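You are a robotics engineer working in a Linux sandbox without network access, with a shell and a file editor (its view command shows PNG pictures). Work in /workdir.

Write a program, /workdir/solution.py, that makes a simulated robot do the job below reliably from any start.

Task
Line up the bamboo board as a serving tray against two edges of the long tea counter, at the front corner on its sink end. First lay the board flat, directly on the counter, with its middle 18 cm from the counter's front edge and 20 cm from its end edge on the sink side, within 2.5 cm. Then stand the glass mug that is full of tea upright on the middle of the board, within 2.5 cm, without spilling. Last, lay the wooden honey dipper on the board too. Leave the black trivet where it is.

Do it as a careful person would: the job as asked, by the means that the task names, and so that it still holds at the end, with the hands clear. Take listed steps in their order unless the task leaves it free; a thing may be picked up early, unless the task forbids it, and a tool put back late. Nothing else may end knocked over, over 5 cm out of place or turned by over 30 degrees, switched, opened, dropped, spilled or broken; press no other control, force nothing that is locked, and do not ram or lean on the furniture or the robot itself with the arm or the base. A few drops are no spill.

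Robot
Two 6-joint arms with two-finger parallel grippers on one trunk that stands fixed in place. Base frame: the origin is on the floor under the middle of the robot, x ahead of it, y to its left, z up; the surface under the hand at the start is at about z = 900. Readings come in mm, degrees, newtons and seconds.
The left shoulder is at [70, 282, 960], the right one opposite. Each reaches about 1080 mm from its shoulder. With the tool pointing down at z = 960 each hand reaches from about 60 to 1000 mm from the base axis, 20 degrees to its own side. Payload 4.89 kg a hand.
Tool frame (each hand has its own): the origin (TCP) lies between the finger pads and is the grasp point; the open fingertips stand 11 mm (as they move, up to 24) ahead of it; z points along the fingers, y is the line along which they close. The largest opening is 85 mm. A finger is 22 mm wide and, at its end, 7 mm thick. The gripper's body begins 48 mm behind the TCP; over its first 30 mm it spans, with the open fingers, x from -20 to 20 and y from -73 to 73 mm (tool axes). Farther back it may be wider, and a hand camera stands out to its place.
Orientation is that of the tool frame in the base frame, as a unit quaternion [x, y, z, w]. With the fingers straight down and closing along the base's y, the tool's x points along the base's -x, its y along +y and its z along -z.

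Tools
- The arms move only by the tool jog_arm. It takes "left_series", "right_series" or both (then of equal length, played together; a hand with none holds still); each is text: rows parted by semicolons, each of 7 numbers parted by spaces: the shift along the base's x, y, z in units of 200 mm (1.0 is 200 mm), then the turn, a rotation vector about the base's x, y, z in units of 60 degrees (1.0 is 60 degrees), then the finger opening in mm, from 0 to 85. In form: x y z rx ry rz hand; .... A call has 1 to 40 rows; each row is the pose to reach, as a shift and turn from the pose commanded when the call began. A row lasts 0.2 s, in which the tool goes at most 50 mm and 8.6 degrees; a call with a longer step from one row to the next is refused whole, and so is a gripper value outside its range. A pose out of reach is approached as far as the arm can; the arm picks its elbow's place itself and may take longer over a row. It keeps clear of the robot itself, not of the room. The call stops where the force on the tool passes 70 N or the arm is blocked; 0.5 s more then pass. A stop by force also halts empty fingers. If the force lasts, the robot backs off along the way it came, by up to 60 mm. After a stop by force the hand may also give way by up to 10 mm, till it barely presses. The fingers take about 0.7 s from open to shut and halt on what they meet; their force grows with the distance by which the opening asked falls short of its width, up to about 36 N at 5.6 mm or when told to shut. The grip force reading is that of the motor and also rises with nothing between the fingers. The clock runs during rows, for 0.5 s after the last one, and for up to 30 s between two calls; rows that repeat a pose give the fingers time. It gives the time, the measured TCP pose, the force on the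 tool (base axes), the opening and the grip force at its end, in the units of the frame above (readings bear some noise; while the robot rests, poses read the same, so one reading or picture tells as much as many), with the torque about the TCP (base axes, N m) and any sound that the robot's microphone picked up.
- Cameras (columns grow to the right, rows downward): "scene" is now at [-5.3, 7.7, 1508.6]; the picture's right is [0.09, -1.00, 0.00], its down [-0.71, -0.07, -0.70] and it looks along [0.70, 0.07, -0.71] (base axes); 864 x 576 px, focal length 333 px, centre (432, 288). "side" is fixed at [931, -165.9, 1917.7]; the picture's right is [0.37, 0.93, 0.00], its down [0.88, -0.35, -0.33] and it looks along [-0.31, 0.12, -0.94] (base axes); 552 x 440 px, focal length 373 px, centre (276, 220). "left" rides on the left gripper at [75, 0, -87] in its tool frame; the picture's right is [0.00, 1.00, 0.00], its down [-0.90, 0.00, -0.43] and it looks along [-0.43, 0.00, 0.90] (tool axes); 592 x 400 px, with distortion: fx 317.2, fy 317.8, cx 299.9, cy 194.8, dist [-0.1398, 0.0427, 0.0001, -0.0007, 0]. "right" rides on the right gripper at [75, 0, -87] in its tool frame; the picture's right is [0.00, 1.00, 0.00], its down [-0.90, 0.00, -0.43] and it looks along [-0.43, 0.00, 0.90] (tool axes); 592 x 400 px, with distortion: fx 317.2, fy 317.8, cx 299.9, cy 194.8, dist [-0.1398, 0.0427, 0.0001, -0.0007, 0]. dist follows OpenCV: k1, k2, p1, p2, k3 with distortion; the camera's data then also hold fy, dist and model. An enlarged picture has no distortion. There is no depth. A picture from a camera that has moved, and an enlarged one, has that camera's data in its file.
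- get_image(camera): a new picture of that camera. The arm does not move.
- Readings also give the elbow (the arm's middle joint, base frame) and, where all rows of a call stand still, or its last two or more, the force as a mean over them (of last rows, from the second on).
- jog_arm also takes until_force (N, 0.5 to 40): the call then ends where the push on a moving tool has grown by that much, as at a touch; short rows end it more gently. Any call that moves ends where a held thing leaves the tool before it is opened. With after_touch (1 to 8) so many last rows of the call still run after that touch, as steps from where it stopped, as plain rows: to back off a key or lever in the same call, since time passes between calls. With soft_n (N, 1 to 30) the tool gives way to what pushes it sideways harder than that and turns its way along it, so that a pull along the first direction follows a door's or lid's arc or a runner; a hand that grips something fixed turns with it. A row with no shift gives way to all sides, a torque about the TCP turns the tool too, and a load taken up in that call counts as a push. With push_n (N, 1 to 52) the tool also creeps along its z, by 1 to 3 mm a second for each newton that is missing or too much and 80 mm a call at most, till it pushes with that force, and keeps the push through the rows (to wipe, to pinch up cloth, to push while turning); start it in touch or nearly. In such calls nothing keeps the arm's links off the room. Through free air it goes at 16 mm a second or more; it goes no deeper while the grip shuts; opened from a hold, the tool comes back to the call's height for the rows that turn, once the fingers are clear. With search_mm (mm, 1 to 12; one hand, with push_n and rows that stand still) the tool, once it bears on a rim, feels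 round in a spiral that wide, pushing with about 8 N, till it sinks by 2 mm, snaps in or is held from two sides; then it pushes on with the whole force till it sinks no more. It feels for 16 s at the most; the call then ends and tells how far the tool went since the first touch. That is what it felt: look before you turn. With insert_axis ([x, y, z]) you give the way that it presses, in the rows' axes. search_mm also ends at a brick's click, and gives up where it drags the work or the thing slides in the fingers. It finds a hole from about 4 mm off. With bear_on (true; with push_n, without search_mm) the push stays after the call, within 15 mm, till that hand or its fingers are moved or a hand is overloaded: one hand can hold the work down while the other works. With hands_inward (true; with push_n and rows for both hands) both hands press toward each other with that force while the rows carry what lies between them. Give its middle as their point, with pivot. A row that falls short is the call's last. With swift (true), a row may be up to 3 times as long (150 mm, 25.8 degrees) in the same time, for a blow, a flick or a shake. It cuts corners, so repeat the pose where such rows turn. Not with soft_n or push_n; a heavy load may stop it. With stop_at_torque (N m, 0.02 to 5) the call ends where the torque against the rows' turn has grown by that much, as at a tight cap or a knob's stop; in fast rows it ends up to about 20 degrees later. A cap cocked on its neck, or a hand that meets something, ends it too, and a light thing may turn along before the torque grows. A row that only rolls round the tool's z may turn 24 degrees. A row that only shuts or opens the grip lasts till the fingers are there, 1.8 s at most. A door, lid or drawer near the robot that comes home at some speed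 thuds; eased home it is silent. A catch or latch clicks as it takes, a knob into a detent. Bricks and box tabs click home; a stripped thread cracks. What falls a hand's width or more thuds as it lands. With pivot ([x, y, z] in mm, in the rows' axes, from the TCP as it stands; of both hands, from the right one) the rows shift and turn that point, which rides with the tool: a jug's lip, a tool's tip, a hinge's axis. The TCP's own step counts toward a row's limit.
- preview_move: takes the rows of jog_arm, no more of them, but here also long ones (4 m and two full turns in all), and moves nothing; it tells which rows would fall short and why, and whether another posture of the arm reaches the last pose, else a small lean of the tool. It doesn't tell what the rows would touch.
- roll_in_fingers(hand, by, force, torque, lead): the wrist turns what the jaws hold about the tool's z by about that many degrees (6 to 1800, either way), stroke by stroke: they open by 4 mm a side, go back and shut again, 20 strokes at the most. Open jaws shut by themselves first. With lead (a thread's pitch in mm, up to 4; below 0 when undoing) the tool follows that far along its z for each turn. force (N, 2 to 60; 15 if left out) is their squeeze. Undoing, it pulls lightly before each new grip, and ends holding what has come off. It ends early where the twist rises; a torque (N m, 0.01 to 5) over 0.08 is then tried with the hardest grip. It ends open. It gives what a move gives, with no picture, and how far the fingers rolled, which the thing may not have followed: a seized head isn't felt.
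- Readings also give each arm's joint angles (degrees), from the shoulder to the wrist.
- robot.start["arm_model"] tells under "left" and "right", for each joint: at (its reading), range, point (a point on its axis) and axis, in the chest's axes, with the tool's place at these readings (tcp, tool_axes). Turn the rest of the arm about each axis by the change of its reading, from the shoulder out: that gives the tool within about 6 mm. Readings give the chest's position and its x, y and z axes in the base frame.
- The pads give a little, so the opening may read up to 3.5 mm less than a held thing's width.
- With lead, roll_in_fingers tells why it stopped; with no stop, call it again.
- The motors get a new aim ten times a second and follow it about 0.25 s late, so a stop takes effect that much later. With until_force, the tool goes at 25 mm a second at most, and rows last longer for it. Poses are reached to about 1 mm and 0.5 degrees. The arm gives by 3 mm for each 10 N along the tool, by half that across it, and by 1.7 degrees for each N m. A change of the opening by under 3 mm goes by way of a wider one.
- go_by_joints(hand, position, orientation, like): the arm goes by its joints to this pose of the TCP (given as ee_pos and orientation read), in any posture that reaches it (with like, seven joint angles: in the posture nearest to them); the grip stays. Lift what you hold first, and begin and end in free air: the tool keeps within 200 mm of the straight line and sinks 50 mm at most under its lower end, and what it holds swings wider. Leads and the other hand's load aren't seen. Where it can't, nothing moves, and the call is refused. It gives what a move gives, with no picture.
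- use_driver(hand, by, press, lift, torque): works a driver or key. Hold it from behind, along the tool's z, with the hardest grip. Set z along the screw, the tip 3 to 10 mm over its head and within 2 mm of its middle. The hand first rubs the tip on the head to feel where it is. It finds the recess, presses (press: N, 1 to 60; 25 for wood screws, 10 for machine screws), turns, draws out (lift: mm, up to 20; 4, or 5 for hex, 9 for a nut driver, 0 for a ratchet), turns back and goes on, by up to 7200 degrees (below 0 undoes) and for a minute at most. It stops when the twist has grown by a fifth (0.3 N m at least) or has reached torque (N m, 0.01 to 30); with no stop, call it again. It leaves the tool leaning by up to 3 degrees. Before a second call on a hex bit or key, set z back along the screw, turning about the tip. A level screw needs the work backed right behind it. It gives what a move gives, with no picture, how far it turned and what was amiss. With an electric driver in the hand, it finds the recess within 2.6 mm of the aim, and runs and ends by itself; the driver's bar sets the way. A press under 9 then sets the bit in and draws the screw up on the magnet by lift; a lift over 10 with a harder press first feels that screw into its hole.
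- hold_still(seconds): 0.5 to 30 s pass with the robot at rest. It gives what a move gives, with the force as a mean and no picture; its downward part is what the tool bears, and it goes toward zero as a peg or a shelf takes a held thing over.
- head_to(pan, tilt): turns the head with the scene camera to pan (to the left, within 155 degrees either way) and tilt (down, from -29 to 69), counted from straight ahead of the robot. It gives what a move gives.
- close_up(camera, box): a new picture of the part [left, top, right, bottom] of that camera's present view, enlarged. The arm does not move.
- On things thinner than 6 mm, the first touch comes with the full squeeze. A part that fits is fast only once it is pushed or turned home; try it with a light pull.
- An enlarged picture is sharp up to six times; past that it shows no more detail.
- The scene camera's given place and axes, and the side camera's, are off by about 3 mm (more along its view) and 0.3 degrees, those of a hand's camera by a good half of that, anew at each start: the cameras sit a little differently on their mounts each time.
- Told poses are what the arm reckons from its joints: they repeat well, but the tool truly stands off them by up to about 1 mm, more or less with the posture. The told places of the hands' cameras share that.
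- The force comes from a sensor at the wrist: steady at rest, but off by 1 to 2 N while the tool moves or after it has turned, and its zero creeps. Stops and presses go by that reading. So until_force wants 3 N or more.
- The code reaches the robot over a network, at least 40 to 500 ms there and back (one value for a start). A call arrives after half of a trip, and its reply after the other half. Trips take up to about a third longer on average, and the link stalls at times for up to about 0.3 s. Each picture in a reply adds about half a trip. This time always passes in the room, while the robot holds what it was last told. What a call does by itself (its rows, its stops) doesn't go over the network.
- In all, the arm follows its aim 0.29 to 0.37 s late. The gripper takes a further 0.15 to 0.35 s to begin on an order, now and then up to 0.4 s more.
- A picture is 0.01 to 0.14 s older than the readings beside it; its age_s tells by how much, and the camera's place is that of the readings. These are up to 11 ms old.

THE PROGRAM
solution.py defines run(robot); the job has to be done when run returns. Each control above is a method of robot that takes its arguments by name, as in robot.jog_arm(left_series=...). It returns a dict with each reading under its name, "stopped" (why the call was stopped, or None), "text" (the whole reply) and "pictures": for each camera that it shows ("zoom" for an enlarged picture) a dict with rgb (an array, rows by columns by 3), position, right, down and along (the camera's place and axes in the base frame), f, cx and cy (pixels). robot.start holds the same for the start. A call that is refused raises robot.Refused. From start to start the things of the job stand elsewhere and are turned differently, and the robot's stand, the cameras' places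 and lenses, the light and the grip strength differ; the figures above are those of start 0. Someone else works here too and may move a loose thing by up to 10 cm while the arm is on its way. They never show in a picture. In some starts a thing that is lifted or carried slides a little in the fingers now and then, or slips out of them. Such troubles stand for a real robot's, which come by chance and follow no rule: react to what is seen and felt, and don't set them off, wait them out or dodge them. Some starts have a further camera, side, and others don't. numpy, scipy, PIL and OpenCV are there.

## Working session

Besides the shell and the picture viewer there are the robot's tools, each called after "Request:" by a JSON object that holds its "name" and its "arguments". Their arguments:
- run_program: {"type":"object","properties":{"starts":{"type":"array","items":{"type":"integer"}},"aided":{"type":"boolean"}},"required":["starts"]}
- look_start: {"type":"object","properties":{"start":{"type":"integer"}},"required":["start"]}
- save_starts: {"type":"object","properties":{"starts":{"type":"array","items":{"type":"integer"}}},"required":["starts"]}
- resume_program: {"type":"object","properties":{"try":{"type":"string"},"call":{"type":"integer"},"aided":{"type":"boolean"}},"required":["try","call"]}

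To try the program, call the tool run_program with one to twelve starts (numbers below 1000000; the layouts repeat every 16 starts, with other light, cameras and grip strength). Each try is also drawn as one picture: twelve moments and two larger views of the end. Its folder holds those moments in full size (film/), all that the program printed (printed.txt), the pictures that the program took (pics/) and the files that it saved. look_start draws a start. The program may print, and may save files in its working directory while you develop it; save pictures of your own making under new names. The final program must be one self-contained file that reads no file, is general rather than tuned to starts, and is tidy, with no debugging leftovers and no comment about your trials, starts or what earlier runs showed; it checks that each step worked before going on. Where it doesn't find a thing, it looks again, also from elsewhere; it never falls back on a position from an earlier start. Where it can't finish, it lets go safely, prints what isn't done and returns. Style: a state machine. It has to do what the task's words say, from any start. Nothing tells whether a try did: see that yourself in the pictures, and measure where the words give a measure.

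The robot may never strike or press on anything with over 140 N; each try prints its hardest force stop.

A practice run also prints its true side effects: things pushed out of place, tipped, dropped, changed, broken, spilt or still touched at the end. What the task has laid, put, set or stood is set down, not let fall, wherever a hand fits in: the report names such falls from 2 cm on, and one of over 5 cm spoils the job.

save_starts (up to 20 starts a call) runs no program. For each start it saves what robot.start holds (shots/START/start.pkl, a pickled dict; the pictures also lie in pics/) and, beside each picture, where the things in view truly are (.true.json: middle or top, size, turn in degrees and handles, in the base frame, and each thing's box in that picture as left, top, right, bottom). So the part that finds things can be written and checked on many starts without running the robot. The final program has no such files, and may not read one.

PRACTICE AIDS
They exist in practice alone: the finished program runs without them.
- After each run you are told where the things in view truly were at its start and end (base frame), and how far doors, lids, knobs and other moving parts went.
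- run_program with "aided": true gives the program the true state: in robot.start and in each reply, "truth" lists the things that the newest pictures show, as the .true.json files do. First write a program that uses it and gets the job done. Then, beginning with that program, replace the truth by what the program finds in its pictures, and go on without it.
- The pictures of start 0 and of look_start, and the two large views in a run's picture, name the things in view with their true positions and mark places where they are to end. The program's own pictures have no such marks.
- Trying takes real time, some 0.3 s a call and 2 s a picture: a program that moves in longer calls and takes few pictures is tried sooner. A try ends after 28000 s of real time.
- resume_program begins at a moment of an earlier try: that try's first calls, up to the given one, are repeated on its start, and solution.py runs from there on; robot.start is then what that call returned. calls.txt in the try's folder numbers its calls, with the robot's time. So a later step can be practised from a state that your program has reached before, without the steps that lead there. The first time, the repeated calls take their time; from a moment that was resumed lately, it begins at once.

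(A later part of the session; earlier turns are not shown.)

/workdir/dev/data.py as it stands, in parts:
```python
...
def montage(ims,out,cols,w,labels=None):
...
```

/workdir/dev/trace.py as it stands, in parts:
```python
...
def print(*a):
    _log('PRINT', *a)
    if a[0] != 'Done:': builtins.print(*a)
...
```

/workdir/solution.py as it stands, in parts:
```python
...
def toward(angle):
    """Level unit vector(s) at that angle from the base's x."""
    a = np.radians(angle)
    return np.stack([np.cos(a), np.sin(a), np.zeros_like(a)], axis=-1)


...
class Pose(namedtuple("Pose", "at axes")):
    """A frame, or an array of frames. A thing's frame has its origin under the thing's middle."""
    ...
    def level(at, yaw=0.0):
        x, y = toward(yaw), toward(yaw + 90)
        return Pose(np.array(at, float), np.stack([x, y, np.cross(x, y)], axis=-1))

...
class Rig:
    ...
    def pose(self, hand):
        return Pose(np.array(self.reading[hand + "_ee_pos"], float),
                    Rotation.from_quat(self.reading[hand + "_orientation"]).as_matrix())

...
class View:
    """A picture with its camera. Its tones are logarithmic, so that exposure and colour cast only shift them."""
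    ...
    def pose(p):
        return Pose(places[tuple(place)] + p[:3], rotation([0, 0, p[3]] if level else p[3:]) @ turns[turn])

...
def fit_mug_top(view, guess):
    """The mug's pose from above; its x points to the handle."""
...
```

Request:
{"name": "run_program", "arguments": {"starts": [959865,11114,22235,33356,44477,55598,66719,77840,88969,100090,111211,122336]}}

```text
start 959865: the program ran to its end; ended at 237 s after 85 calls; force stops 0; side effects: none; picture: runs/020_start959865/film.png
truly, at the start (base frame, mm): bamboo board middle [610.0, 250.0, 925.0], turned -90.0 degrees; tea counter top [830.0, 550.0, 900.0], turned -90.0 degrees; glass mug middle [891.0, -320.0, 961.0], turned 56.0 degrees; bamboo board top [610.0, 250.0, 933.0], turned -93.0 degrees; honey dipper middle [913.0, 5.0, 908.0], turned 130.0 degrees
truly, at the end (base frame, mm): bamboo board middle [632.0, -201.0, 907.0], turned -90.0 degrees; tea counter top [830.0, 550.0, 900.0], turned -90.0 degrees; glass mug middle [631.0, -195.0, 976.0], turned 110.0 degrees; bamboo board top [632.0, -201.0, 915.0], turned -93.0 degrees; honey dipper middle [738.0, -185.0, 923.0], turned 89.0 degrees; tea strainer middle [550.0, 750.0, 924.0], turned -90.0 degrees
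truly, parts that move: tea cupboard drawer slides from 0 (shut) to 475 (open) mm: 0 at the start, 0 to 0 on the way, 0 at the end; top drawer unit drawer slides from 0 (shut) to 475 (open) mm: 0 at the start, 0 to 0 on the way, 0 at the end; second drawer unit drawer slides from 0 (shut) to 475 (open) mm: 0 at the start, 0 to 0 on the way, 0 at the end; dial turns from 0 (shut) to 355 (open) degrees: 0 at the start, 0 to 0 on the way, 0 at the end; tap spout turns from 0 (shut) to 60 (open) degrees: 0 at the start, 0 to 0 on the way, 0 at the end
Done: laying the bamboo board at the counter's corner
Done: standing the mug of tea on the middle of the board
Done: laying the honey dipper on the board

start 11114: the program ran to its end; ended at 217 s after 85 calls; force stops 0; side effects: none; picture: runs/020_start11114/film.png
truly, at the start (base frame, mm): bamboo board middle [660.0, 250.0, 925.0], turned -90.0 degrees; tea counter top [880.0, 550.0, 900.0], turned -90.0 degrees; glass mug middle [1063.0, -349.0, 961.0], turned -73.0 degrees; bamboo board top [660.0, 250.0, 933.0], turned -93.0 degrees; honey dipper middle [894.0, 6.0, 908.0], turned 161.0 degrees
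truly, at the end (base frame, mm): bamboo board middle [684.0, -201.0, 907.0], turned -91.0 degrees; tea counter top [880.0, 550.0, 900.0], turned -90.0 degrees; glass mug middle [689.0, -203.0, 976.0], turned 12.0 degrees; bamboo board top [684.0, -201.0, 915.0], turned -94.0 degrees; honey dipper middle [790.0, -173.0, 923.0], turned 89.0 degrees; tea strainer middle [600.0, 750.0, 924.0], turned -90.0 degrees
truly, parts that move: tea cupboard drawer slides from 0 (shut) to 475 (open) mm: 0 at the start, 0 to 0 on the way, 0 at the end; top drawer unit drawer slides from 0 (shut) to 475 (open) mm: 0 at the start, 0 to 0 on the way, 0 at the end; second drawer unit drawer slides from 0 (shut) to 475 (open) mm: 0 at the start, 0 to 0 on the way, 0 at the end; dial turns from 0 (shut) to 355 (open) degrees: 0 at the start, 0 to 0 on the way, 0 at the end; tap spout turns from 0 (shut) to 60 (open) degrees: 0 at the start, 0 to 0 on the way, 0 at the end
Done: laying the bamboo board at the counter's corner
Done: standing the mug of tea on the middle of the board
Done: laying the honey dipper on the board

start 22235: the program ran to its end; ended at 231 s after 84 calls; force stops 0; side effects: none; picture: runs/020_start22235/film.png
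truly, at the start (base frame, mm): bamboo board middle [610.0, 250.0, 925.0], turned -90.0 degrees; tea counter top [830.0, 550.0, 900.0], turned -90.0 degrees; glass mug middle [852.0, -154.0, 961.0], turned 0.0 degrees; bamboo board top [610.0, 250.0, 933.0], turned -93.0 degrees; honey dipper middle [875.0, 87.0, 908.0], turned 108.0 degrees
truly, at the end (base frame, mm): bamboo board middle [632.0, -199.0, 907.0], turned -90.0 degrees; tea counter top [830.0, 550.0, 900.0], turned -90.0 degrees; glass mug middle [638.0, -194.0, 976.0], turned 50.0 degrees; bamboo board top [632.0, -199.0, 915.0], turned -93.0 degrees; honey dipper middle [536.0, -182.0, 923.0], turned 106.0 degrees; tea strainer middle [550.0, 750.0, 924.0], turned -90.0 degrees
truly, parts that move: tea cupboard drawer slides from 0 (shut) to 475 (open) mm: 0 at the start, 0 to 0 on the way, 0 at the end; top drawer unit drawer slides from 0 (shut) to 475 (open) mm: 0 at the start, 0 to 0 on the way, 0 at the end; second drawer unit drawer slides from 0 (shut) to 475 (open) mm: 0 at the start, 0 to 0 on the way, 0 at the end; dial turns from 0 (shut) to 355 (open) degrees: 0 at the start, 0 to 0 on the way, 0 at the end
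Done: laying the bamboo board at the counter's corner
Done: standing the mug of tea on the middle of the board
Done: laying the honey dipper on the board

start 33356: the program ran to its end; ended at 222 s after 85 calls; force stops 0; side effects: none; picture: runs/020_start33356/film.png
truly, at the start (base frame, mm): bamboo board middle [610.0, 250.0, 925.0], turned -90.0 degrees; tea counter top [830.0, 550.0, 900.0], turned -90.0 degrees; glass mug middle [866.0, -137.0, 961.0], turned 84.0 degrees; bamboo board top [610.0, 250.0, 933.0], turned -93.0 degrees; honey dipper middle [974.0, 227.0, 908.0], turned 40.0 degrees; gold jar lid middle [920.0, 340.0, 992.0], turned -102.0 degrees; honey jar middle [920.0, 340.0, 948.0], turned -102.0 degrees; tea strainer middle [550.0, 750.0, 924.0], turned -90.0 degrees; top drawer unit drawer middle [691.0, 550.0, 779.0], slid to 0.0 (shut 0.0, open 475.0)
truly, at the end (base frame, mm): bamboo board middle [633.0, -198.0, 907.0], turned -90.0 degrees; tea counter top [830.0, 550.0, 900.0], turned -90.0 degrees; glass mug middle [634.0, -191.0, 976.0], turned 110.0 degrees; bamboo board top [633.0, -198.0, 915.0], turned -93.0 degrees; honey dipper middle [549.0, -180.0, 923.0], turned 60.0 degrees; tea strainer middle [550.0, 750.0, 924.0], turned -90.0 degrees
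truly, parts that move: top drawer unit drawer slides from 0 (shut) to 475 (open) mm: 0 at the start, 0 to 0 on the way, 0 at the end; tea cupboard drawer slides from 0 (shut) to 475 (open) mm: 0 at the start, 0 to 0 on the way, 0 at the end; second drawer unit drawer slides from 0 (shut) to 475 (open) mm: 0 at the start, 0 to 0 on the way, 0 at the end; dial turns from 0 (shut) to 355 (open) degrees: 0 at the start, 0 to 0 on the way, 0 at the end
Done: laying the bamboo board at the counter's corner
Done: standing the mug of tea on the middle of the board
Done: laying the honey dipper on the board

start 44477: the program ran to its end; ended at 203 s after 83 calls; force stops 0; side effects: none; picture: runs/020_start44477/film.png
truly, at the start (base frame, mm): bamboo board middle [610.0, 250.0, 925.0], turned -90.0 degrees; tea counter top [830.0, 550.0, 900.0], turned -90.0 degrees; glass mug middle [885.0, -316.0, 961.0], turned 170.0 degrees; bamboo board top [610.0, 250.0, 933.0], turned -93.0 degrees; honey dipper middle [921.0, -216.0, 908.0], turned 27.0 degrees
truly, at the end (base frame, mm): bamboo board middle [633.0, -198.0, 907.0], turned -90.0 degrees; tea counter top [830.0, 550.0, 900.0], turned -90.0 degrees; glass mug middle [631.0, -200.0, 976.0], turned -136.0 degrees; bamboo board top [633.0, -198.0, 915.0], turned -93.0 degrees; honey dipper middle [740.0, -216.0, 923.0], turned 90.0 degrees; tea strainer middle [550.0, 750.0, 924.0], turned -90.0 degrees
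truly, parts that move: tea cupboard drawer slides from 0 (shut) to 475 (open) mm: 0 at the start, 0 to 0 on the way, 0 at the end; top drawer unit drawer slides from 0 (shut) to 475 (open) mm: 0 at the start, 0 to 0 on the way, 0 at the end; second drawer unit drawer slides from 0 (shut) to 475 (open) mm: 0 at the start, 0 to 0 on the way, 0 at the end; dial turns from 0 (shut) to 355 (open) degrees: 0 at the start, 0 to 0 on the way, 0 at the end; tap spout turns from 0 (shut) to 60 (open) degrees: 0 at the start, 0 to 0 on the way, 0 at the end
Done: laying the bamboo board at the counter's corner
Done: standing the mug of tea on the middle of the board
Done: laying the honey dipper on the board

start 55598: the program ran to its end; ended at 202 s after 83 calls; force stops 0; side effects: none; picture: runs/020_start55598/film.png
truly, at the start (base frame, mm): bamboo board middle [610.0, 200.0, 925.0], turned -90.0 degrees; tea counter top [830.0, 500.0, 900.0], turned -90.0 degrees; glass mug middle [910.0, -273.0, 961.0], turned 154.0 degrees; bamboo board top [610.0, 200.0, 933.0], turned -93.0 degrees; honey dipper middle [813.0, -46.0, 908.0], turned -157.0 degrees
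truly, at the end (base frame, mm): bamboo board middle [634.0, -250.0, 907.0], turned -91.0 degrees; tea counter top [830.0, 500.0, 900.0], turned -90.0 degrees; glass mug middle [631.0, -252.0, 976.0], turned -139.0 degrees; bamboo board top [634.0, -250.0, 915.0], turned -94.0 degrees; honey dipper middle [741.0, -219.0, 923.0], turned -105.0 degrees; tea strainer middle [550.0, 700.0, 924.0], turned -90.0 degrees
truly, parts that move: tea cupboard drawer slides from 0 (shut) to 475 (open) mm: 0 at the start, 0 to 0 on the way, 0 at the end; top drawer unit drawer slides from 0 (shut) to 475 (open) mm: 0 at the start, 0 to 0 on the way, 0 at the end; second drawer unit drawer slides from 0 (shut) to 475 (open) mm: 0 at the start, 0 to 0 on the way, 0 at the end; dial turns from 0 (shut) to 355 (open) degrees: 0 at the start, 0 to 0 on the way, 0 at the end
Done: laying the bamboo board at the counter's corner
Done: standing the mug of tea on the middle of the board
Done: laying the honey dipper on the board

start 66719: the program ran to its end; ended at 216 s after 84 calls; force stops 0; side effects: none; picture: runs/020_start66719/film.png
truly, at the start (base frame, mm): bamboo board middle [660.0, 250.0, 925.0], turned -90.0 degrees; tea counter top [880.0, 550.0, 900.0], turned -90.0 degrees; glass mug middle [916.0, -136.0, 961.0], turned -23.0 degrees; bamboo board top [660.0, 250.0, 933.0], turned -93.0 degrees; honey dipper middle [882.0, 161.0, 908.0], turned -51.0 degrees
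truly, at the end (base frame, mm): bamboo board middle [682.0, -201.0, 907.0], turned -90.0 degrees; tea counter top [880.0, 550.0, 900.0], turned -90.0 degrees; glass mug middle [688.0, -198.0, 976.0], turned 27.0 degrees; bamboo board top [682.0, -201.0, 915.0], turned -93.0 degrees; honey dipper middle [590.0, -184.0, 923.0], turned -74.0 degrees; tea strainer middle [600.0, 750.0, 924.0], turned -90.0 degrees
truly, parts that move: tea cupboard drawer slides from 0 (shut) to 475 (open) mm: 0 at the start, 0 to 0 on the way, 0 at the end; top drawer unit drawer slides from 0 (shut) to 475 (open) mm: 0 at the start, 0 to 0 on the way, 0 at the end; second drawer unit drawer slides from 0 (shut) to 475 (open) mm: 0 at the start, 0 to 0 on the way, 0 at the end; dial turns from 0 (shut) to 355 (open) degrees: 0 at the start, 0 to 0 on the way, 0 at the end
Done: laying the bamboo board at the counter's corner
Done: standing the mug of tea on the middle of the board
Done: laying the honey dipper on the board

start 77840: the program ran to its end; ended at 207 s after 84 calls; force stops 0; side effects: none; picture: runs/020_start77840/film.png
truly, at the start (base frame, mm): bamboo board middle [610.0, 250.0, 925.0], turned -90.0 degrees; tea counter top [830.0, 550.0, 900.0], turned -90.0 degrees; glass mug middle [936.0, -178.0, 961.0], turned 50.0 degrees; bamboo board top [610.0, 250.0, 933.0], turned -93.0 degrees; honey dipper middle [959.0, 87.0, 908.0], turned -8.0 degrees
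truly, at the end (base frame, mm): bamboo board middle [634.0, -200.0, 907.0], turned -90.0 degrees; tea counter top [830.0, 550.0, 900.0], turned -90.0 degrees; glass mug middle [633.0, -193.0, 976.0], turned 102.0 degrees; bamboo board top [634.0, -200.0, 915.0], turned -93.0 degrees; honey dipper middle [735.0, -181.0, 923.0], turned -72.0 degrees; tea strainer middle [550.0, 750.0, 924.0], turned -90.0 degrees
truly, parts that move: tea cupboard drawer slides from 0 (shut) to 475 (open) mm: 0 at the start, 0 to 0 on the way, 0 at the end; top drawer unit drawer slides from 0 (shut) to 475 (open) mm: 0 at the start, 0 to 0 on the way, 0 at the end; second drawer unit drawer slides from 0 (shut) to 475 (open) mm: 0 at the start, 0 to 0 on the way, 0 at the end; dial turns from 0 (shut) to 355 (open) degrees: 0 at the start, 0 to 0 on the way, 0 at the end
Done: laying the bamboo board at the counter's corner
Done: standing the mug of tea on the middle of the board
Done: laying the honey dipper on the board

start 88969: the program ran to its end; ended at 217 s after 85 calls; force stops 0; side effects: none; picture: runs/020_start88969/film.png
truly, at the start (base frame, mm): bamboo board middle [610.0, 250.0, 925.0], turned -90.0 degrees; tea counter top [830.0, 550.0, 900.0], turned -90.0 degrees; glass mug middle [891.0, -320.0, 961.0], turned 56.0 degrees; bamboo board top [610.0, 250.0, 933.0], turned -93.0 degrees; honey dipper middle [913.0, 5.0, 908.0], turned 130.0 degrees; gold jar lid middle [920.0, 296.0, 992.0], turned -102.0 degrees
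truly, at the end (base frame, mm): bamboo board middle [634.0, -199.0, 907.0], turned -90.0 degrees; tea counter top [830.0, 550.0, 900.0], turned -90.0 degrees; glass mug middle [634.0, -192.0, 976.0], turned 111.0 degrees; bamboo board top [634.0, -199.0, 915.0], turned -93.0 degrees; honey dipper middle [741.0, -182.0, 923.0], turned 90.0 degrees; tea strainer middle [550.0, 750.0, 924.0], turned -90.0 degrees
truly, parts that move: tea cupboard drawer slides from 0 (shut) to 475 (open) mm: 0 at the start, 0 to 0 on the way, 0 at the end; top drawer unit drawer slides from 0 (shut) to 475 (open) mm: 0 at the start, 0 to 0 on the way, 0 at the end; second drawer unit drawer slides from 0 (shut) to 475 (open) mm: 0 at the start, 0 to 0 on the way, 0 at the end; dial turns from 0 (shut) to 355 (open) degrees: 0 at the start, 0 to 0 on the way, 0 at the end; tap spout turns from 0 (shut) to 60 (open) degrees: 0 at the start, 0 to 0 on the way, 0 at the end
Done: laying the bamboo board at the counter's corner
Done: standing the mug of tea on the middle of the board
Done: laying the honey dipper on the board

start 100090: the program ran to its end; ended at 218 s after 85 calls; force stops 0; side effects: none; picture: runs/020_start100090/film.png
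truly, at the start (base frame, mm): bamboo board middle [660.0, 250.0, 925.0], turned -90.0 degrees; tea counter top [880.0, 550.0, 900.0], turned -90.0 degrees; glass mug middle [1063.0, -349.0, 961.0], turned -73.0 degrees; bamboo board top [660.0, 250.0, 933.0], turned -93.0 degrees; honey dipper middle [894.0, 6.0, 908.0], turned 161.0 degrees
truly, at the end (base frame, mm): bamboo board middle [684.0, -200.0, 907.0], turned -91.0 degrees; tea counter top [880.0, 550.0, 900.0], turned -90.0 degrees; glass mug middle [688.0, -201.0, 976.0], turned 14.0 degrees; bamboo board top [684.0, -200.0, 915.0], turned -94.0 degrees; honey dipper middle [797.0, -174.0, 923.0], turned 90.0 degrees; tea strainer middle [600.0, 750.0, 924.0], turned -90.0 degrees
truly, parts that move: tea cupboard drawer slides from 0 (shut) to 475 (open) mm: 0 at the start, 0 to 0 on the way, 0 at the end; top drawer unit drawer slides from 0 (shut) to 475 (open) mm: 0 at the start, 0 to 0 on the way, 0 at the end; second drawer unit drawer slides from 0 (shut) to 475 (open) mm: 0 at the start, 0 to 0 on the way, 0 at the end; dial turns from 0 (shut) to 355 (open) degrees: 0 at the start, 0 to 0 on the way, 0 at the end; tap spout turns from 0 (shut) to 60 (open) degrees: 0 at the start, 0 to 0 on the way, 0 at the end
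Done: laying the bamboo board at the counter's corner
Done: standing the mug of tea on the middle of the board
Done: laying the honey dipper on the board

start 111211: the program ran to its end; ended at 244 s after 87 calls; force stops 0; side effects: none; picture: runs/020_start111211/film.png
truly, at the start (base frame, mm): bamboo board middle [610.0, 250.0, 925.0], turned -90.0 degrees; tea counter top [830.0, 550.0, 900.0], turned -90.0 degrees; glass mug middle [852.0, -154.0, 961.0], turned 0.0 degrees; bamboo board top [610.0, 250.0, 933.0], turned -93.0 degrees; honey dipper middle [875.0, 87.0, 908.0], turned 108.0 degrees; tea cupboard drawer middle [692.0, -75.0, 779.0], slid to 0.0 (shut 0.0, open 475.0)
truly, at the end (base frame, mm): bamboo board middle [634.0, -200.0, 907.0], turned -90.0 degrees; tea counter top [830.0, 550.0, 900.0], turned -90.0 degrees; glass mug middle [640.0, -195.0, 976.0], turned 50.0 degrees; bamboo board top [634.0, -200.0, 915.0], turned -93.0 degrees; honey dipper middle [541.0, -182.0, 923.0], turned 105.0 degrees; tea strainer middle [550.0, 750.0, 924.0], turned -90.0 degrees
truly, parts that move: tea cupboard drawer slides from 0 (shut) to 475 (open) mm: 0 at the start, 0 to 0 on the way, 0 at the end; top drawer unit drawer slides from 0 (shut) to 475 (open) mm: 0 at the start, 0 to 0 on the way, 0 at the end; second drawer unit drawer slides from 0 (shut) to 475 (open) mm: 0 at the start, 0 to 0 on the way, 0 at the end; dial turns from 0 (shut) to 355 (open) degrees: 0 at the start, 0 to 0 on the way, 0 at the end
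Done: laying the bamboo board at the counter's corner
Done: standing the mug of tea on the middle of the board
Done: laying the honey dipper on the board

start 122336: the program ran to its end; ended at 221 s after 85 calls; force stops 0; side effects: none; picture: runs/020_start122336/film.png
truly, at the start (base frame, mm): bamboo board middle [610.0, 250.0, 925.0], turned -90.0 degrees; tea counter top [830.0, 550.0, 900.0], turned -90.0 degrees; glass mug middle [936.0, -178.0, 961.0], turned 50.0 degrees; bamboo board top [610.0, 250.0, 933.0], turned -93.0 degrees; honey dipper middle [959.0, 87.0, 908.0], turned -8.0 degrees
truly, at the end (base frame, mm): bamboo board middle [633.0, -201.0, 907.0], turned -90.0 degrees; tea counter top [830.0, 550.0, 900.0], turned -90.0 degrees; glass mug middle [635.0, -192.0, 976.0], turned 99.0 degrees; bamboo board top [633.0, -201.0, 915.0], turned -93.0 degrees; honey dipper middle [728.0, -189.0, 923.0], turned -79.0 degrees; tea strainer middle [550.0, 750.0, 924.0], turned -90.0 degrees
truly, parts that move: tea cupboard drawer slides from 0 (shut) to 475 (open) mm: 0 at the start, 0 to 0 on the way, 0 at the end; top drawer unit drawer slides from 0 (shut) to 475 (open) mm: 0 at the start, 0 to 0 on the way, 0 at the end; second drawer unit drawer slides from 0 (shut) to 475 (open) mm: 0 at the start, 0 to 0 on the way, 0 at the end; dial turns from 0 (shut) to 355 (open) degrees: 0 at the start, 0 to 0 on the way, 0 at the end
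Done: laying the bamboo board at the counter's corner
Done: standing the mug of tea on the middle of the board
Done: laying the honey dipper on the board
```

Request:
{"name": "run_program", "arguments": {"starts": [200001,310002,420003,530004,640005,750006,860007,970008,130013,240014,350015,460010]}}

```text
start 200001: the program ran to its end; ended at 233 s after 84 calls; force stops 0; side effects: none; picture: runs/021_start200001/film.png
truly, at the start (base frame, mm): bamboo board middle [560.0, 250.0, 925.0], turned -90.0 degrees; tea counter top [780.0, 550.0, 900.0], turned -90.0 degrees; glass mug middle [847.0, -268.0, 961.0], turned 87.0 degrees; bamboo board top [560.0, 250.0, 933.0], turned -93.0 degrees; honey dipper middle [801.0, 117.0, 908.0], turned 3.0 degrees; gold jar lid middle [835.0, 205.0, 992.0], turned -102.0 degrees; honey jar middle [835.0, 205.0, 948.0], turned -102.0 degrees
truly, at the end (base frame, mm): bamboo board middle [583.0, -200.0, 907.0], turned -90.0 degrees; tea counter top [780.0, 550.0, 900.0], turned -90.0 degrees; glass mug middle [580.0, -194.0, 976.0], turned 111.0 degrees; bamboo board top [583.0, -200.0, 915.0], turned -93.0 degrees; honey dipper middle [690.0, -180.0, 923.0], turned -89.0 degrees; tea strainer middle [500.0, 750.0, 924.0], turned -90.0 degrees
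truly, parts that move: tea cupboard drawer slides from 0 (shut) to 475 (open) mm: 0 at the start, 0 to 0 on the way, 0 at the end; top drawer unit drawer slides from 0 (shut) to 475 (open) mm: 0 at the start, 0 to 0 on the way, 0 at the end; second drawer unit drawer slides from 0 (shut) to 475 (open) mm: 0 at the start, 0 to 0 on the way, 0 at the end; dial turns from 0 (shut) to 355 (open) degrees: 0 at the start, 0 to 0 on the way, 0 at the end; tap spout turns from 0 (shut) to 60 (open) degrees: 0 at the start, 0 to 0 on the way, 0 at the end
Done: laying the bamboo board at the counter's corner
Done: standing the mug of tea on the middle of the board
Done: laying the honey dipper on the board

start 310002: the program ran to its end; ended at 217 s after 87 calls; force stops 0; side effects: none; picture: runs/021_start310002/film.png
truly, at the start (base frame, mm): bamboo board middle [560.0, 250.0, 925.0], turned -90.0 degrees; tea counter top [780.0, 550.0, 900.0], turned -90.0 degrees; glass mug middle [905.0, -317.0, 961.0], turned 131.0 degrees; bamboo board top [560.0, 250.0, 933.0], turned -93.0 degrees; honey dipper middle [675.0, 38.0, 908.0], turned -2.0 degrees; gold jar lid middle [841.0, 205.0, 992.0], turned -102.0 degrees; honey jar middle [841.0, 205.0, 948.0], turned -102.0 degrees
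truly, at the end (base frame, mm): bamboo board middle [584.0, -198.0, 907.0], turned -90.0 degrees; tea counter top [780.0, 550.0, 900.0], turned -90.0 degrees; glass mug middle [580.0, -202.0, 976.0], turned -136.0 degrees; bamboo board top [584.0, -198.0, 915.0], turned -93.0 degrees; honey dipper middle [680.0, -175.0, 923.0], turned -105.0 degrees; tea strainer middle [500.0, 750.0, 924.0], turned -90.0 degrees
truly, parts that move: tea cupboard drawer slides from 0 (shut) to 475 (open) mm: 0 at the start, 0 to 0 on the way, 0 at the end; top drawer unit drawer slides from 0 (shut) to 475 (open) mm: 0 at the start, 0 to 0 on the way, 0 at the end; second drawer unit drawer slides from 0 (shut) to 475 (open) mm: 0 at the start, 0 to 0 on the way, 0 at the end; dial turns from 0 (shut) to 355 (open) degrees: 0 at the start, 0 to 0 on the way, 0 at the end; tap spout turns from 0 (shut) to 60 (open) degrees: 0 at the start, 0 to 0 on the way, 0 at the end
Done: laying the bamboo board at the counter's corner
Done: standing the mug of tea on the middle of the board
Done: laying the honey dipper on the board

start 420003: the program ran to its end; ended at 197 s after 84 calls; force stops 0; side effects: none; picture: runs/021_start420003/film.png
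truly, at the start (base frame, mm): bamboo board middle [560.0, 250.0, 925.0], turned -90.0 degrees; tea counter top [780.0, 550.0, 900.0], turned -90.0 degrees; glass mug middle [856.0, -82.0, 961.0], turned 170.0 degrees; bamboo board top [560.0, 250.0, 933.0], turned -93.0 degrees; honey dipper middle [902.0, 189.0, 908.0], turned -84.0 degrees; tea cupboard drawer middle [642.0, -75.0, 779.0], slid to 0.0 (shut 0.0, open 475.0)
truly, at the end (base frame, mm): bamboo board middle [581.0, -201.0, 907.0], turned -90.0 degrees; tea counter top [780.0, 550.0, 900.0], turned -90.0 degrees; glass mug middle [578.0, -205.0, 976.0], turned -136.0 degrees; bamboo board top [581.0, -201.0, 915.0], turned -93.0 degrees; honey dipper middle [676.0, -184.0, 923.0], turned -105.0 degrees; tea strainer middle [500.0, 750.0, 924.0], turned -90.0 degrees
truly, parts that move: tea cupboard drawer slides from 0 (shut) to 475 (open) mm: 0 at the start, 0 to 0 on the way, 0 at the end; top drawer unit drawer slides from 0 (shut) to 475 (open) mm: 0 at the start, 0 to 0 on the way, 0 at the end; second drawer unit drawer slides from 0 (shut) to 475 (open) mm: 0 at the start, 0 to 0 on the way, 0 at the end; dial turns from 0 (shut) to 355 (open) degrees: 0 at the start, 0 to 0 on the way, 0 at the end
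Done: laying the bamboo board at the counter's corner
Done: standing the mug of tea on the middle of the board
Done: laying the honey dipper on the board

start 530004: the program ran to its end; ended at 200 s after 85 calls; force stops 0; side effects: none; picture: runs/021_start530004/film.png
truly, at the start (base frame, mm): bamboo board middle [560.0, 200.0, 925.0], turned -90.0 degrees; tea counter top [780.0, 500.0, 900.0], turned -90.0 degrees; glass mug middle [848.0, -288.0, 961.0], turned 172.0 degrees; bamboo board top [560.0, 200.0, 933.0], turned -93.0 degrees; honey dipper middle [816.0, -125.0, 908.0], turned -31.0 degrees
truly, at the end (base frame, mm): bamboo board middle [580.0, -250.0, 907.0], turned -90.0 degrees; tea counter top [780.0, 500.0, 900.0], turned -90.0 degrees; glass mug middle [576.0, -255.0, 976.0], turned -141.0 degrees; bamboo board top [580.0, -250.0, 915.0], turned -93.0 degrees; honey dipper middle [686.0, -231.0, 923.0], turned -89.0 degrees; tea strainer middle [500.0, 700.0, 924.0], turned -90.0 degrees
truly, parts that move: tea cupboard drawer slides from 0 (shut) to 475 (open) mm: 0 at the start, 0 to 0 on the way, 0 at the end; top drawer unit drawer slides from 0 (shut) to 475 (open) mm: 0 at the start, 0 to 0 on the way, 0 at the end; second drawer unit drawer slides from 0 (shut) to 475 (open) mm: 0 at the start, 0 to 0 on the way, 0 at the end; dial turns from 0 (shut) to 355 (open) degrees: 0 at the start, 0 to 0 on the way, 0 at the end
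Done: laying the bamboo board at the counter's corner
Done: standing the mug of tea on the middle of the board
Done: laying the honey dipper on the board

start 640005: the program ran to its end; ended at 212 s after 84 calls; force stops 0; side effects: none; picture: runs/021_start640005/film.png
truly, at the start (base frame, mm): bamboo board middle [610.0, 300.0, 925.0], turned -90.0 degrees; tea counter top [830.0, 600.0, 900.0], turned -90.0 degrees; glass mug middle [926.0, -181.0, 961.0], turned 46.0 degrees; bamboo board top [610.0, 300.0, 933.0], turned -93.0 degrees; honey dipper middle [875.0, 99.0, 908.0], turned -154.0 degrees
truly, at the end (base frame, mm): bamboo board middle [633.0, -148.0, 907.0], turned -90.0 degrees; tea counter top [830.0, 600.0, 900.0], turned -90.0 degrees; glass mug middle [634.0, -140.0, 976.0], turned 93.0 degrees; bamboo board top [633.0, -148.0, 915.0], turned -93.0 degrees; honey dipper middle [731.0, -122.0, 923.0], turned -104.0 degrees; tea strainer middle [550.0, 800.0, 924.0], turned -90.0 degrees; trivet middle [610.0, 300.0, 909.0], turned -90.0 degrees
truly, parts that move: tea cupboard drawer slides from 0 (shut) to 475 (open) mm: 0 at the start, 0 to 0 on the way, 0 at the end; top drawer unit drawer slides from 0 (shut) to 475 (open) mm: 0 at the start, 0 to 0 on the way, 0 at the end; second drawer unit drawer slides from 0 (shut) to 475 (open) mm: 0 at the start, 0 to 0 on the way, 0 at the end; dial turns from 0 (shut) to 355 (open) degrees: 0 at the start, 0 to 0 on the way, 0 at the end
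Done: laying the bamboo board at the counter's corner
Done: standing the mug of tea on the middle of the board
Done: laying the honey dipper on the board

start 750006: the program ran to its end; ended at 196 s after 84 calls; force stops 0; side effects: none; picture: runs/021_start750006/film.png
truly, at the start (base frame, mm): bamboo board middle [560.0, 250.0, 925.0], turned -90.0 degrees; tea counter top [780.0, 550.0, 900.0], turned -90.0 degrees; glass mug middle [854.0, -104.0, 961.0], turned -94.0 degrees; bamboo board top [560.0, 250.0, 933.0], turned -93.0 degrees; honey dipper middle [769.0, 95.0, 908.0], turned 81.0 degrees
truly, at the end (base frame, mm): bamboo board middle [581.0, -198.0, 907.0], turned -90.0 degrees; tea counter top [780.0, 550.0, 900.0], turned -90.0 degrees; glass mug middle [579.0, -203.0, 976.0], turned -100.0 degrees; bamboo board top [581.0, -198.0, 915.0], turned -93.0 degrees; honey dipper middle [685.0, -216.0, 923.0], turned 90.0 degrees; tea strainer middle [500.0, 750.0, 924.0], turned -90.0 degrees
truly, parts that move: tea cupboard drawer slides from 0 (shut) to 475 (open) mm: 0 at the start, 0 to 0 on the way, 0 at the end; top drawer unit drawer slides from 0 (shut) to 475 (open) mm: 0 at the start, 0 to 0 on the way, 0 at the end; second drawer unit drawer slides from 0 (shut) to 475 (open) mm: 0 at the start, 0 to 0 on the way, 0 at the end; dial turns from 0 (shut) to 355 (open) degrees: 0 at the start, 0 to 0 on the way, 0 at the end
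Done: laying the bamboo board at the counter's corner
Done: standing the mug of tea on the middle of the board
Done: laying the honey dipper on the board

start 860007: the program ran to its end; ended at 256 s after 102 calls; force stops 0; side effects: none; picture: runs/021_start860007/film.png
truly, at the start (base frame, mm): bamboo board middle [610.0, 300.0, 925.0], turned -90.0 degrees; tea counter top [830.0, 600.0, 900.0], turned -90.0 degrees; glass mug middle [993.0, -257.0, 961.0], turned -84.0 degrees; bamboo board top [610.0, 300.0, 933.0], turned -93.0 degrees; honey dipper middle [890.0, 185.0, 908.0], turned -83.0 degrees; tea strainer middle [550.0, 800.0, 924.0], turned -90.0 degrees
truly, at the end (base frame, mm): bamboo board middle [633.0, -148.0, 907.0], turned -91.0 degrees; tea counter top [830.0, 600.0, 900.0], turned -90.0 degrees; glass mug middle [638.0, -145.0, 976.0], turned 20.0 degrees; bamboo board top [633.0, -148.0, 915.0], turned -94.0 degrees; honey dipper middle [529.0, -112.0, 923.0], turned -76.0 degrees; tea strainer middle [550.0, 800.0, 924.0], turned -90.0 degrees; trivet middle [610.0, 300.0, 909.0], turned -90.0 degrees
truly, parts that move: tea cupboard drawer slides from 0 (shut) to 475 (open) mm: 0 at the start, 0 to 0 on the way, 0 at the end; top drawer unit drawer slides from 0 (shut) to 475 (open) mm: 0 at the start, 0 to 0 on the way, 0 at the end; second drawer unit drawer slides from 0 (shut) to 475 (open) mm: 0 at the start, 0 to 0 on the way, 0 at the end; dial turns from 0 (shut) to 355 (open) degrees: 0 at the start, 0 to 0 on the way, 0 at the end; tap spout turns from 0 (shut) to 60 (open) degrees: 0 at the start, 0 to 0 on the way, 0 at the end
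GRIP_MUG: the mug may have moved
Done: laying the bamboo board at the counter's corner
Done: standing the mug of tea on the middle of the board
Done: laying the honey dipper on the board

start 970008: the program ran to its end; ended at 286 s after 108 calls; force stops 0; side effects: none; picture: runs/021_start970008/film.png
truly, at the start (base frame, mm): bamboo board middle [610.0, 250.0, 925.0], turned -90.0 degrees; tea counter top [830.0, 550.0, 900.0], turned -90.0 degrees; glass mug middle [897.0, -42.0, 961.0], turned -126.0 degrees; bamboo board top [610.0, 250.0, 933.0], turned -93.0 degrees; honey dipper middle [755.0, 24.0, 908.0], turned -178.0 degrees
truly, at the end (base frame, mm): bamboo board middle [631.0, -200.0, 907.0], turned -90.0 degrees; tea counter top [830.0, 550.0, 900.0], turned -90.0 degrees; glass mug middle [635.0, -197.0, 976.0], turned -103.0 degrees; bamboo board top [631.0, -200.0, 915.0], turned -93.0 degrees; honey dipper middle [734.0, -223.0, 923.0], turned 91.0 degrees; tea strainer middle [550.0, 750.0, 924.0], turned -90.0 degrees
truly, parts that move: tea cupboard drawer slides from 0 (shut) to 475 (open) mm: 0 at the start, 0 to 0 on the way, 0 at the end; top drawer unit drawer slides from 0 (shut) to 475 (open) mm: 0 at the start, 0 to 0 on the way, 0 at the end; second drawer unit drawer slides from 0 (shut) to 475 (open) mm: 0 at the start, 0 to 0 on the way, 0 at the end; dial turns from 0 (shut) to 355 (open) degrees: 0 at the start, 0 to 0 on the way, 0 at the end
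STAND_MUG: the mug sank in the fingers
Done: laying the bamboo board at the counter's corner
Done: standing the mug of tea on the middle of the board
Done: laying the honey dipper on the board

start 130013: the program ran to its end; ended at 243 s after 107 calls; force stops 0; side effects: none; picture: runs/021_start130013/film.png
truly, at the start (base frame, mm): bamboo board middle [610.0, 250.0, 925.0], turned -90.0 degrees; tea counter top [830.0, 550.0, 900.0], turned -90.0 degrees; glass mug middle [885.0, -316.0, 961.0], turned 170.0 degrees; bamboo board top [610.0, 250.0, 933.0], turned -93.0 degrees; honey dipper middle [921.0, -216.0, 908.0], turned 27.0 degrees
truly, at the end (base frame, mm): bamboo board middle [632.0, -199.0, 907.0], turned -90.0 degrees; tea counter top [830.0, 550.0, 900.0], turned -90.0 degrees; glass mug middle [628.0, -205.0, 976.0], turned -124.0 degrees; bamboo board top [632.0, -199.0, 915.0], turned -93.0 degrees; honey dipper middle [738.0, -221.0, 923.0], turned 90.0 degrees; tea strainer middle [550.0, 750.0, 924.0], turned -90.0 degrees
truly, parts that move: tea cupboard drawer slides from 0 (shut) to 475 (open) mm: 0 at the start, 0 to 0 on the way, 0 at the end; top drawer unit drawer slides from 0 (shut) to 475 (open) mm: 0 at the start, 0 to 0 on the way, 0 at the end; second drawer unit drawer slides from 0 (shut) to 475 (open) mm: 0 at the start, 0 to 0 on the way, 0 at the end; dial turns from 0 (shut) to 355 (open) degrees: 0 at the start, 0 to 0 on the way, 0 at the end; tap spout turns from 0 (shut) to 60 (open) degrees: 0 at the start, 0 to 0 on the way, 0 at the end
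STAND_MUG: the mug sank in the fingers
Done: laying the bamboo board at the counter's corner
Done: standing the mug of tea on the middle of the board
Done: laying the honey dipper on the board

start 240014: the program ran to its end; ended at 211 s after 83 calls; force stops 0; side effects: none; picture: runs/021_start240014/film.png
truly, at the start (base frame, mm): bamboo board middle [610.0, 200.0, 925.0], turned -90.0 degrees; tea counter top [830.0, 500.0, 900.0], turned -90.0 degrees; glass mug middle [910.0, -273.0, 961.0], turned 154.0 degrees; bamboo board top [610.0, 200.0, 933.0], turned -93.0 degrees; honey dipper middle [813.0, -46.0, 908.0], turned -157.0 degrees
truly, at the end (base frame, mm): bamboo board middle [630.0, -254.0, 907.0], turned -91.0 degrees; tea counter top [830.0, 500.0, 900.0], turned -90.0 degrees; glass mug middle [627.0, -259.0, 976.0], turned -139.0 degrees; bamboo board top [630.0, -254.0, 915.0], turned -94.0 degrees; honey dipper middle [735.0, -223.0, 923.0], turned -106.0 degrees; tea strainer middle [550.0, 700.0, 924.0], turned -90.0 degrees
truly, parts that move: tea cupboard drawer slides from 0 (shut) to 475 (open) mm: 0 at the start, 0 to 0 on the way, 0 at the end; top drawer unit drawer slides from 0 (shut) to 475 (open) mm: 0 at the start, 0 to 0 on the way, 0 at the end; second drawer unit drawer slides from 0 (shut) to 475 (open) mm: 0 at the start, 0 to 0 on the way, 0 at the end; dial turns from 0 (shut) to 355 (open) degrees: 0 at the start, 0 to 0 on the way, 0 at the end
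Done: laying the bamboo board at the counter's corner
Done: standing the mug of tea on the middle of the board
Done: laying the honey dipper on the board

start 350015: the program ran to its end; ended at 244 s after 84 calls; force stops 0; side effects: none; picture: runs/021_start350015/film.png
truly, at the start (base frame, mm): bamboo board middle [660.0, 250.0, 925.0], turned -90.0 degrees; tea counter top [880.0, 550.0, 900.0], turned -90.0 degrees; glass mug middle [916.0, -136.0, 961.0], turned -23.0 degrees; bamboo board top [660.0, 250.0, 933.0], turned -93.0 degrees; honey dipper middle [882.0, 161.0, 908.0], turned -51.0 degrees
truly, at the end (base frame, mm): bamboo board middle [678.0, -202.0, 907.0], turned -90.0 degrees; tea counter top [880.0, 550.0, 900.0], turned -90.0 degrees; glass mug middle [684.0, -201.0, 976.0], turned 27.0 degrees; bamboo board top [678.0, -202.0, 915.0], turned -93.0 degrees; honey dipper middle [584.0, -181.0, 923.0], turned -74.0 degrees; tea strainer middle [600.0, 750.0, 924.0], turned -90.0 degrees
truly, parts that move: tea cupboard drawer slides from 0 (shut) to 475 (open) mm: 0 at the start, 0 to 0 on the way, 0 at the end; top drawer unit drawer slides from 0 (shut) to 475 (open) mm: 0 at the start, 0 to 0 on the way, 0 at the end; second drawer unit drawer slides from 0 (shut) to 475 (open) mm: 0 at the start, 0 to 0 on the way, 0 at the end; dial turns from 0 (shut) to 355 (open) degrees: 0 at the start, 0 to 0 on the way, 0 at the end
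Done: laying the bamboo board at the counter's corner
Done: standing the mug of tea on the middle of the board
Done: laying the honey dipper on the board

start 460010: the program ran to its end; ended at 214 s after 87 calls; force stops 0; side effects: none; picture: runs/021_start460010/film.png
truly, at the start (base frame, mm): bamboo board middle [660.0, 250.0, 925.0], turned -90.0 degrees; tea counter top [880.0, 550.0, 900.0], turned -90.0 degrees; glass mug middle [1063.0, -349.0, 961.0], turned -73.0 degrees; bamboo board top [660.0, 250.0, 933.0], turned -93.0 degrees; honey dipper middle [894.0, 6.0, 908.0], turned 161.0 degrees
truly, at the end (base frame, mm): bamboo board middle [684.0, -201.0, 907.0], turned -90.0 degrees; tea counter top [880.0, 550.0, 900.0], turned -90.0 degrees; glass mug middle [691.0, -201.0, 976.0], turned 14.0 degrees; bamboo board top [684.0, -201.0, 915.0], turned -93.0 degrees; honey dipper middle [621.0, -131.0, 923.0], turned 180.0 degrees; tea strainer middle [600.0, 750.0, 924.0], turned -90.0 degrees
truly, parts that move: tea cupboard drawer slides from 0 (shut) to 475 (open) mm: 0 at the start, 0 to 0 on the way, 0 at the end; top drawer unit drawer slides from 0 (shut) to 475 (open) mm: 0 at the start, 0 to 0 on the way, 0 at the end; second drawer unit drawer slides from 0 (shut) to 475 (open) mm: 0 at the start, 0 to 0 on the way, 0 at the end; dial turns from 0 (shut) to 355 (open) degrees: 0 at the start, 0 to 0 on the way, 0 at the end; tap spout turns from 0 (shut) to 60 (open) degrees: 0 at the start, 0 to 0 on the way, 0 at the end
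Done: laying the bamboo board at the counter's corner
Done: standing the mug of tea on the middle of the board
Done: laying the honey dipper on the board
```

```bash
cd /workdir && cat > dev/t24.py <<'E'
import sys,json,numpy as np,cv2,glob
sys.path.insert(0,'/workdir'); sys.path.insert(0,'/workdir/dev')
from solution import *
from data import montage
from PIL import Image
def load(p):
    d=json.load(open(p+'.json')); d['rgb']=np.array(Image.open(p+'.png').convert('RGB')); return d
R=sorted(glob.glob('runs/021_*'))
montage([load(sorted(glob.glob(r+'/pics/*.png'))[-1][:-4])['rgb'] for r in R],'pics/a.png',4,300,[r[14:] for r in R])
at=np.array([993,-257,900.])-12*toward(-84)
for p in sorted(glob.glob('runs/021_start860007/pics/0[4-6]*_zoom.png')):
    d=load(p[:-4])
    if d['along'][2]<-0.8 and d['position'][0]>800:
        s=fit_mug_top(View(d),Pose.level(at)); print(p[-12:],(s.pose.at-at).round(1),round(float(s.score),2))
E
python3 dev/t24.py 2>&1 | tail; md5sum solution.py runs/0{19,20,21}_*/solution.py | cut -c1-32 | sort | uniq -c; cat runs/0{19,20,21}_*/printed.txt | sort | uniq -c; grep -n "open(\|pickle\|truth\|start [0-9]" solution.py; python3 -m pyflakes solution.py
```

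```text
045_zoom.png [ 3.8 -0.5  0. ] 0.82
060_zoom.png [ 3.8 -0.2  0. ] 0.84
     37 74198abbba56f3c0cb285ca201b20405
     36 Done: laying the bamboo board at the counter's corner
     36 Done: laying the honey dipper on the board
     36 Done: standing the mug of tea on the middle of the board
      1 GRIP_MUG: the mug may have moved
      3 STAND_MUG: the mug sank in the fingers
python3.13: No module named pyflakes
```

View /workdir/pics/a.png

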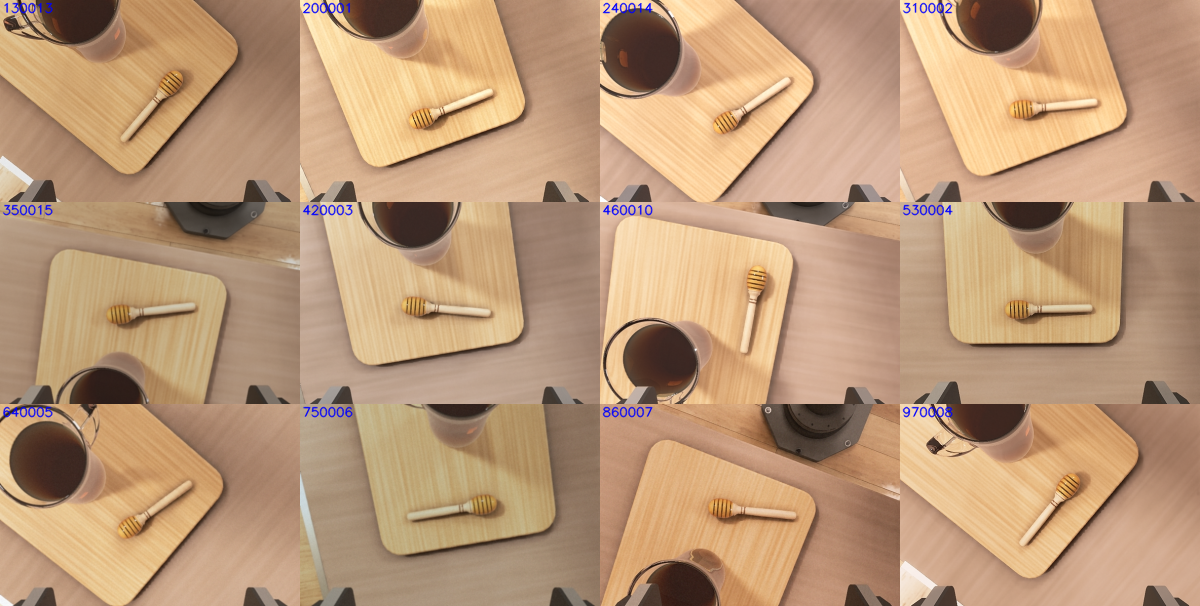

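```bash
cd /workdir && python3 - <<'E'
import ast,re,collections,builtins
s=open('solution.py').read(); t=ast.parse(s)
loads=collections.Counter(n.id for n in ast.walk(t) if isinstance(n,ast.Name) and isinstance(n.ctx,ast.Load))
loads.update(n.attr for n in ast.walk(t) if isinstance(n,ast.Attribute) and isinstance(n.ctx,ast.Load))
defs=set()
for n in ast.walk(t):
    if isinstance(n,(ast.FunctionDef,ast.ClassDef)): defs.add(n.name)
    elif isinstance(n,ast.Name) and isinstance(n.ctx,ast.Store): defs.add(n.id)
    elif isinstance(n,ast.Attribute) and isinstance(n.ctx,ast.Store): defs.add(n.attr)
    elif isinstance(n,ast.alias): defs.add(n.asname or n.name)
    elif isinstance(n,ast.arg): defs.add(n.arg)
print('unused:',sorted(d for d in defs if not loads[d] and not loads[d.upper()]))
print('undefined:',sorted({n.id for n in ast.walk(t) if isinstance(n,ast.Name)}-defs-set(dir(builtins))))
print([l.strip() for l in s.splitlines() if re.search(r'#.*(tri(al|ed)|\brun|debug|TODO|earlier)',l)], s.count('print('))
E
```

```text
unused: ['WARM', '_', '__init__']
undefined: ['trouble']
[] 2
```

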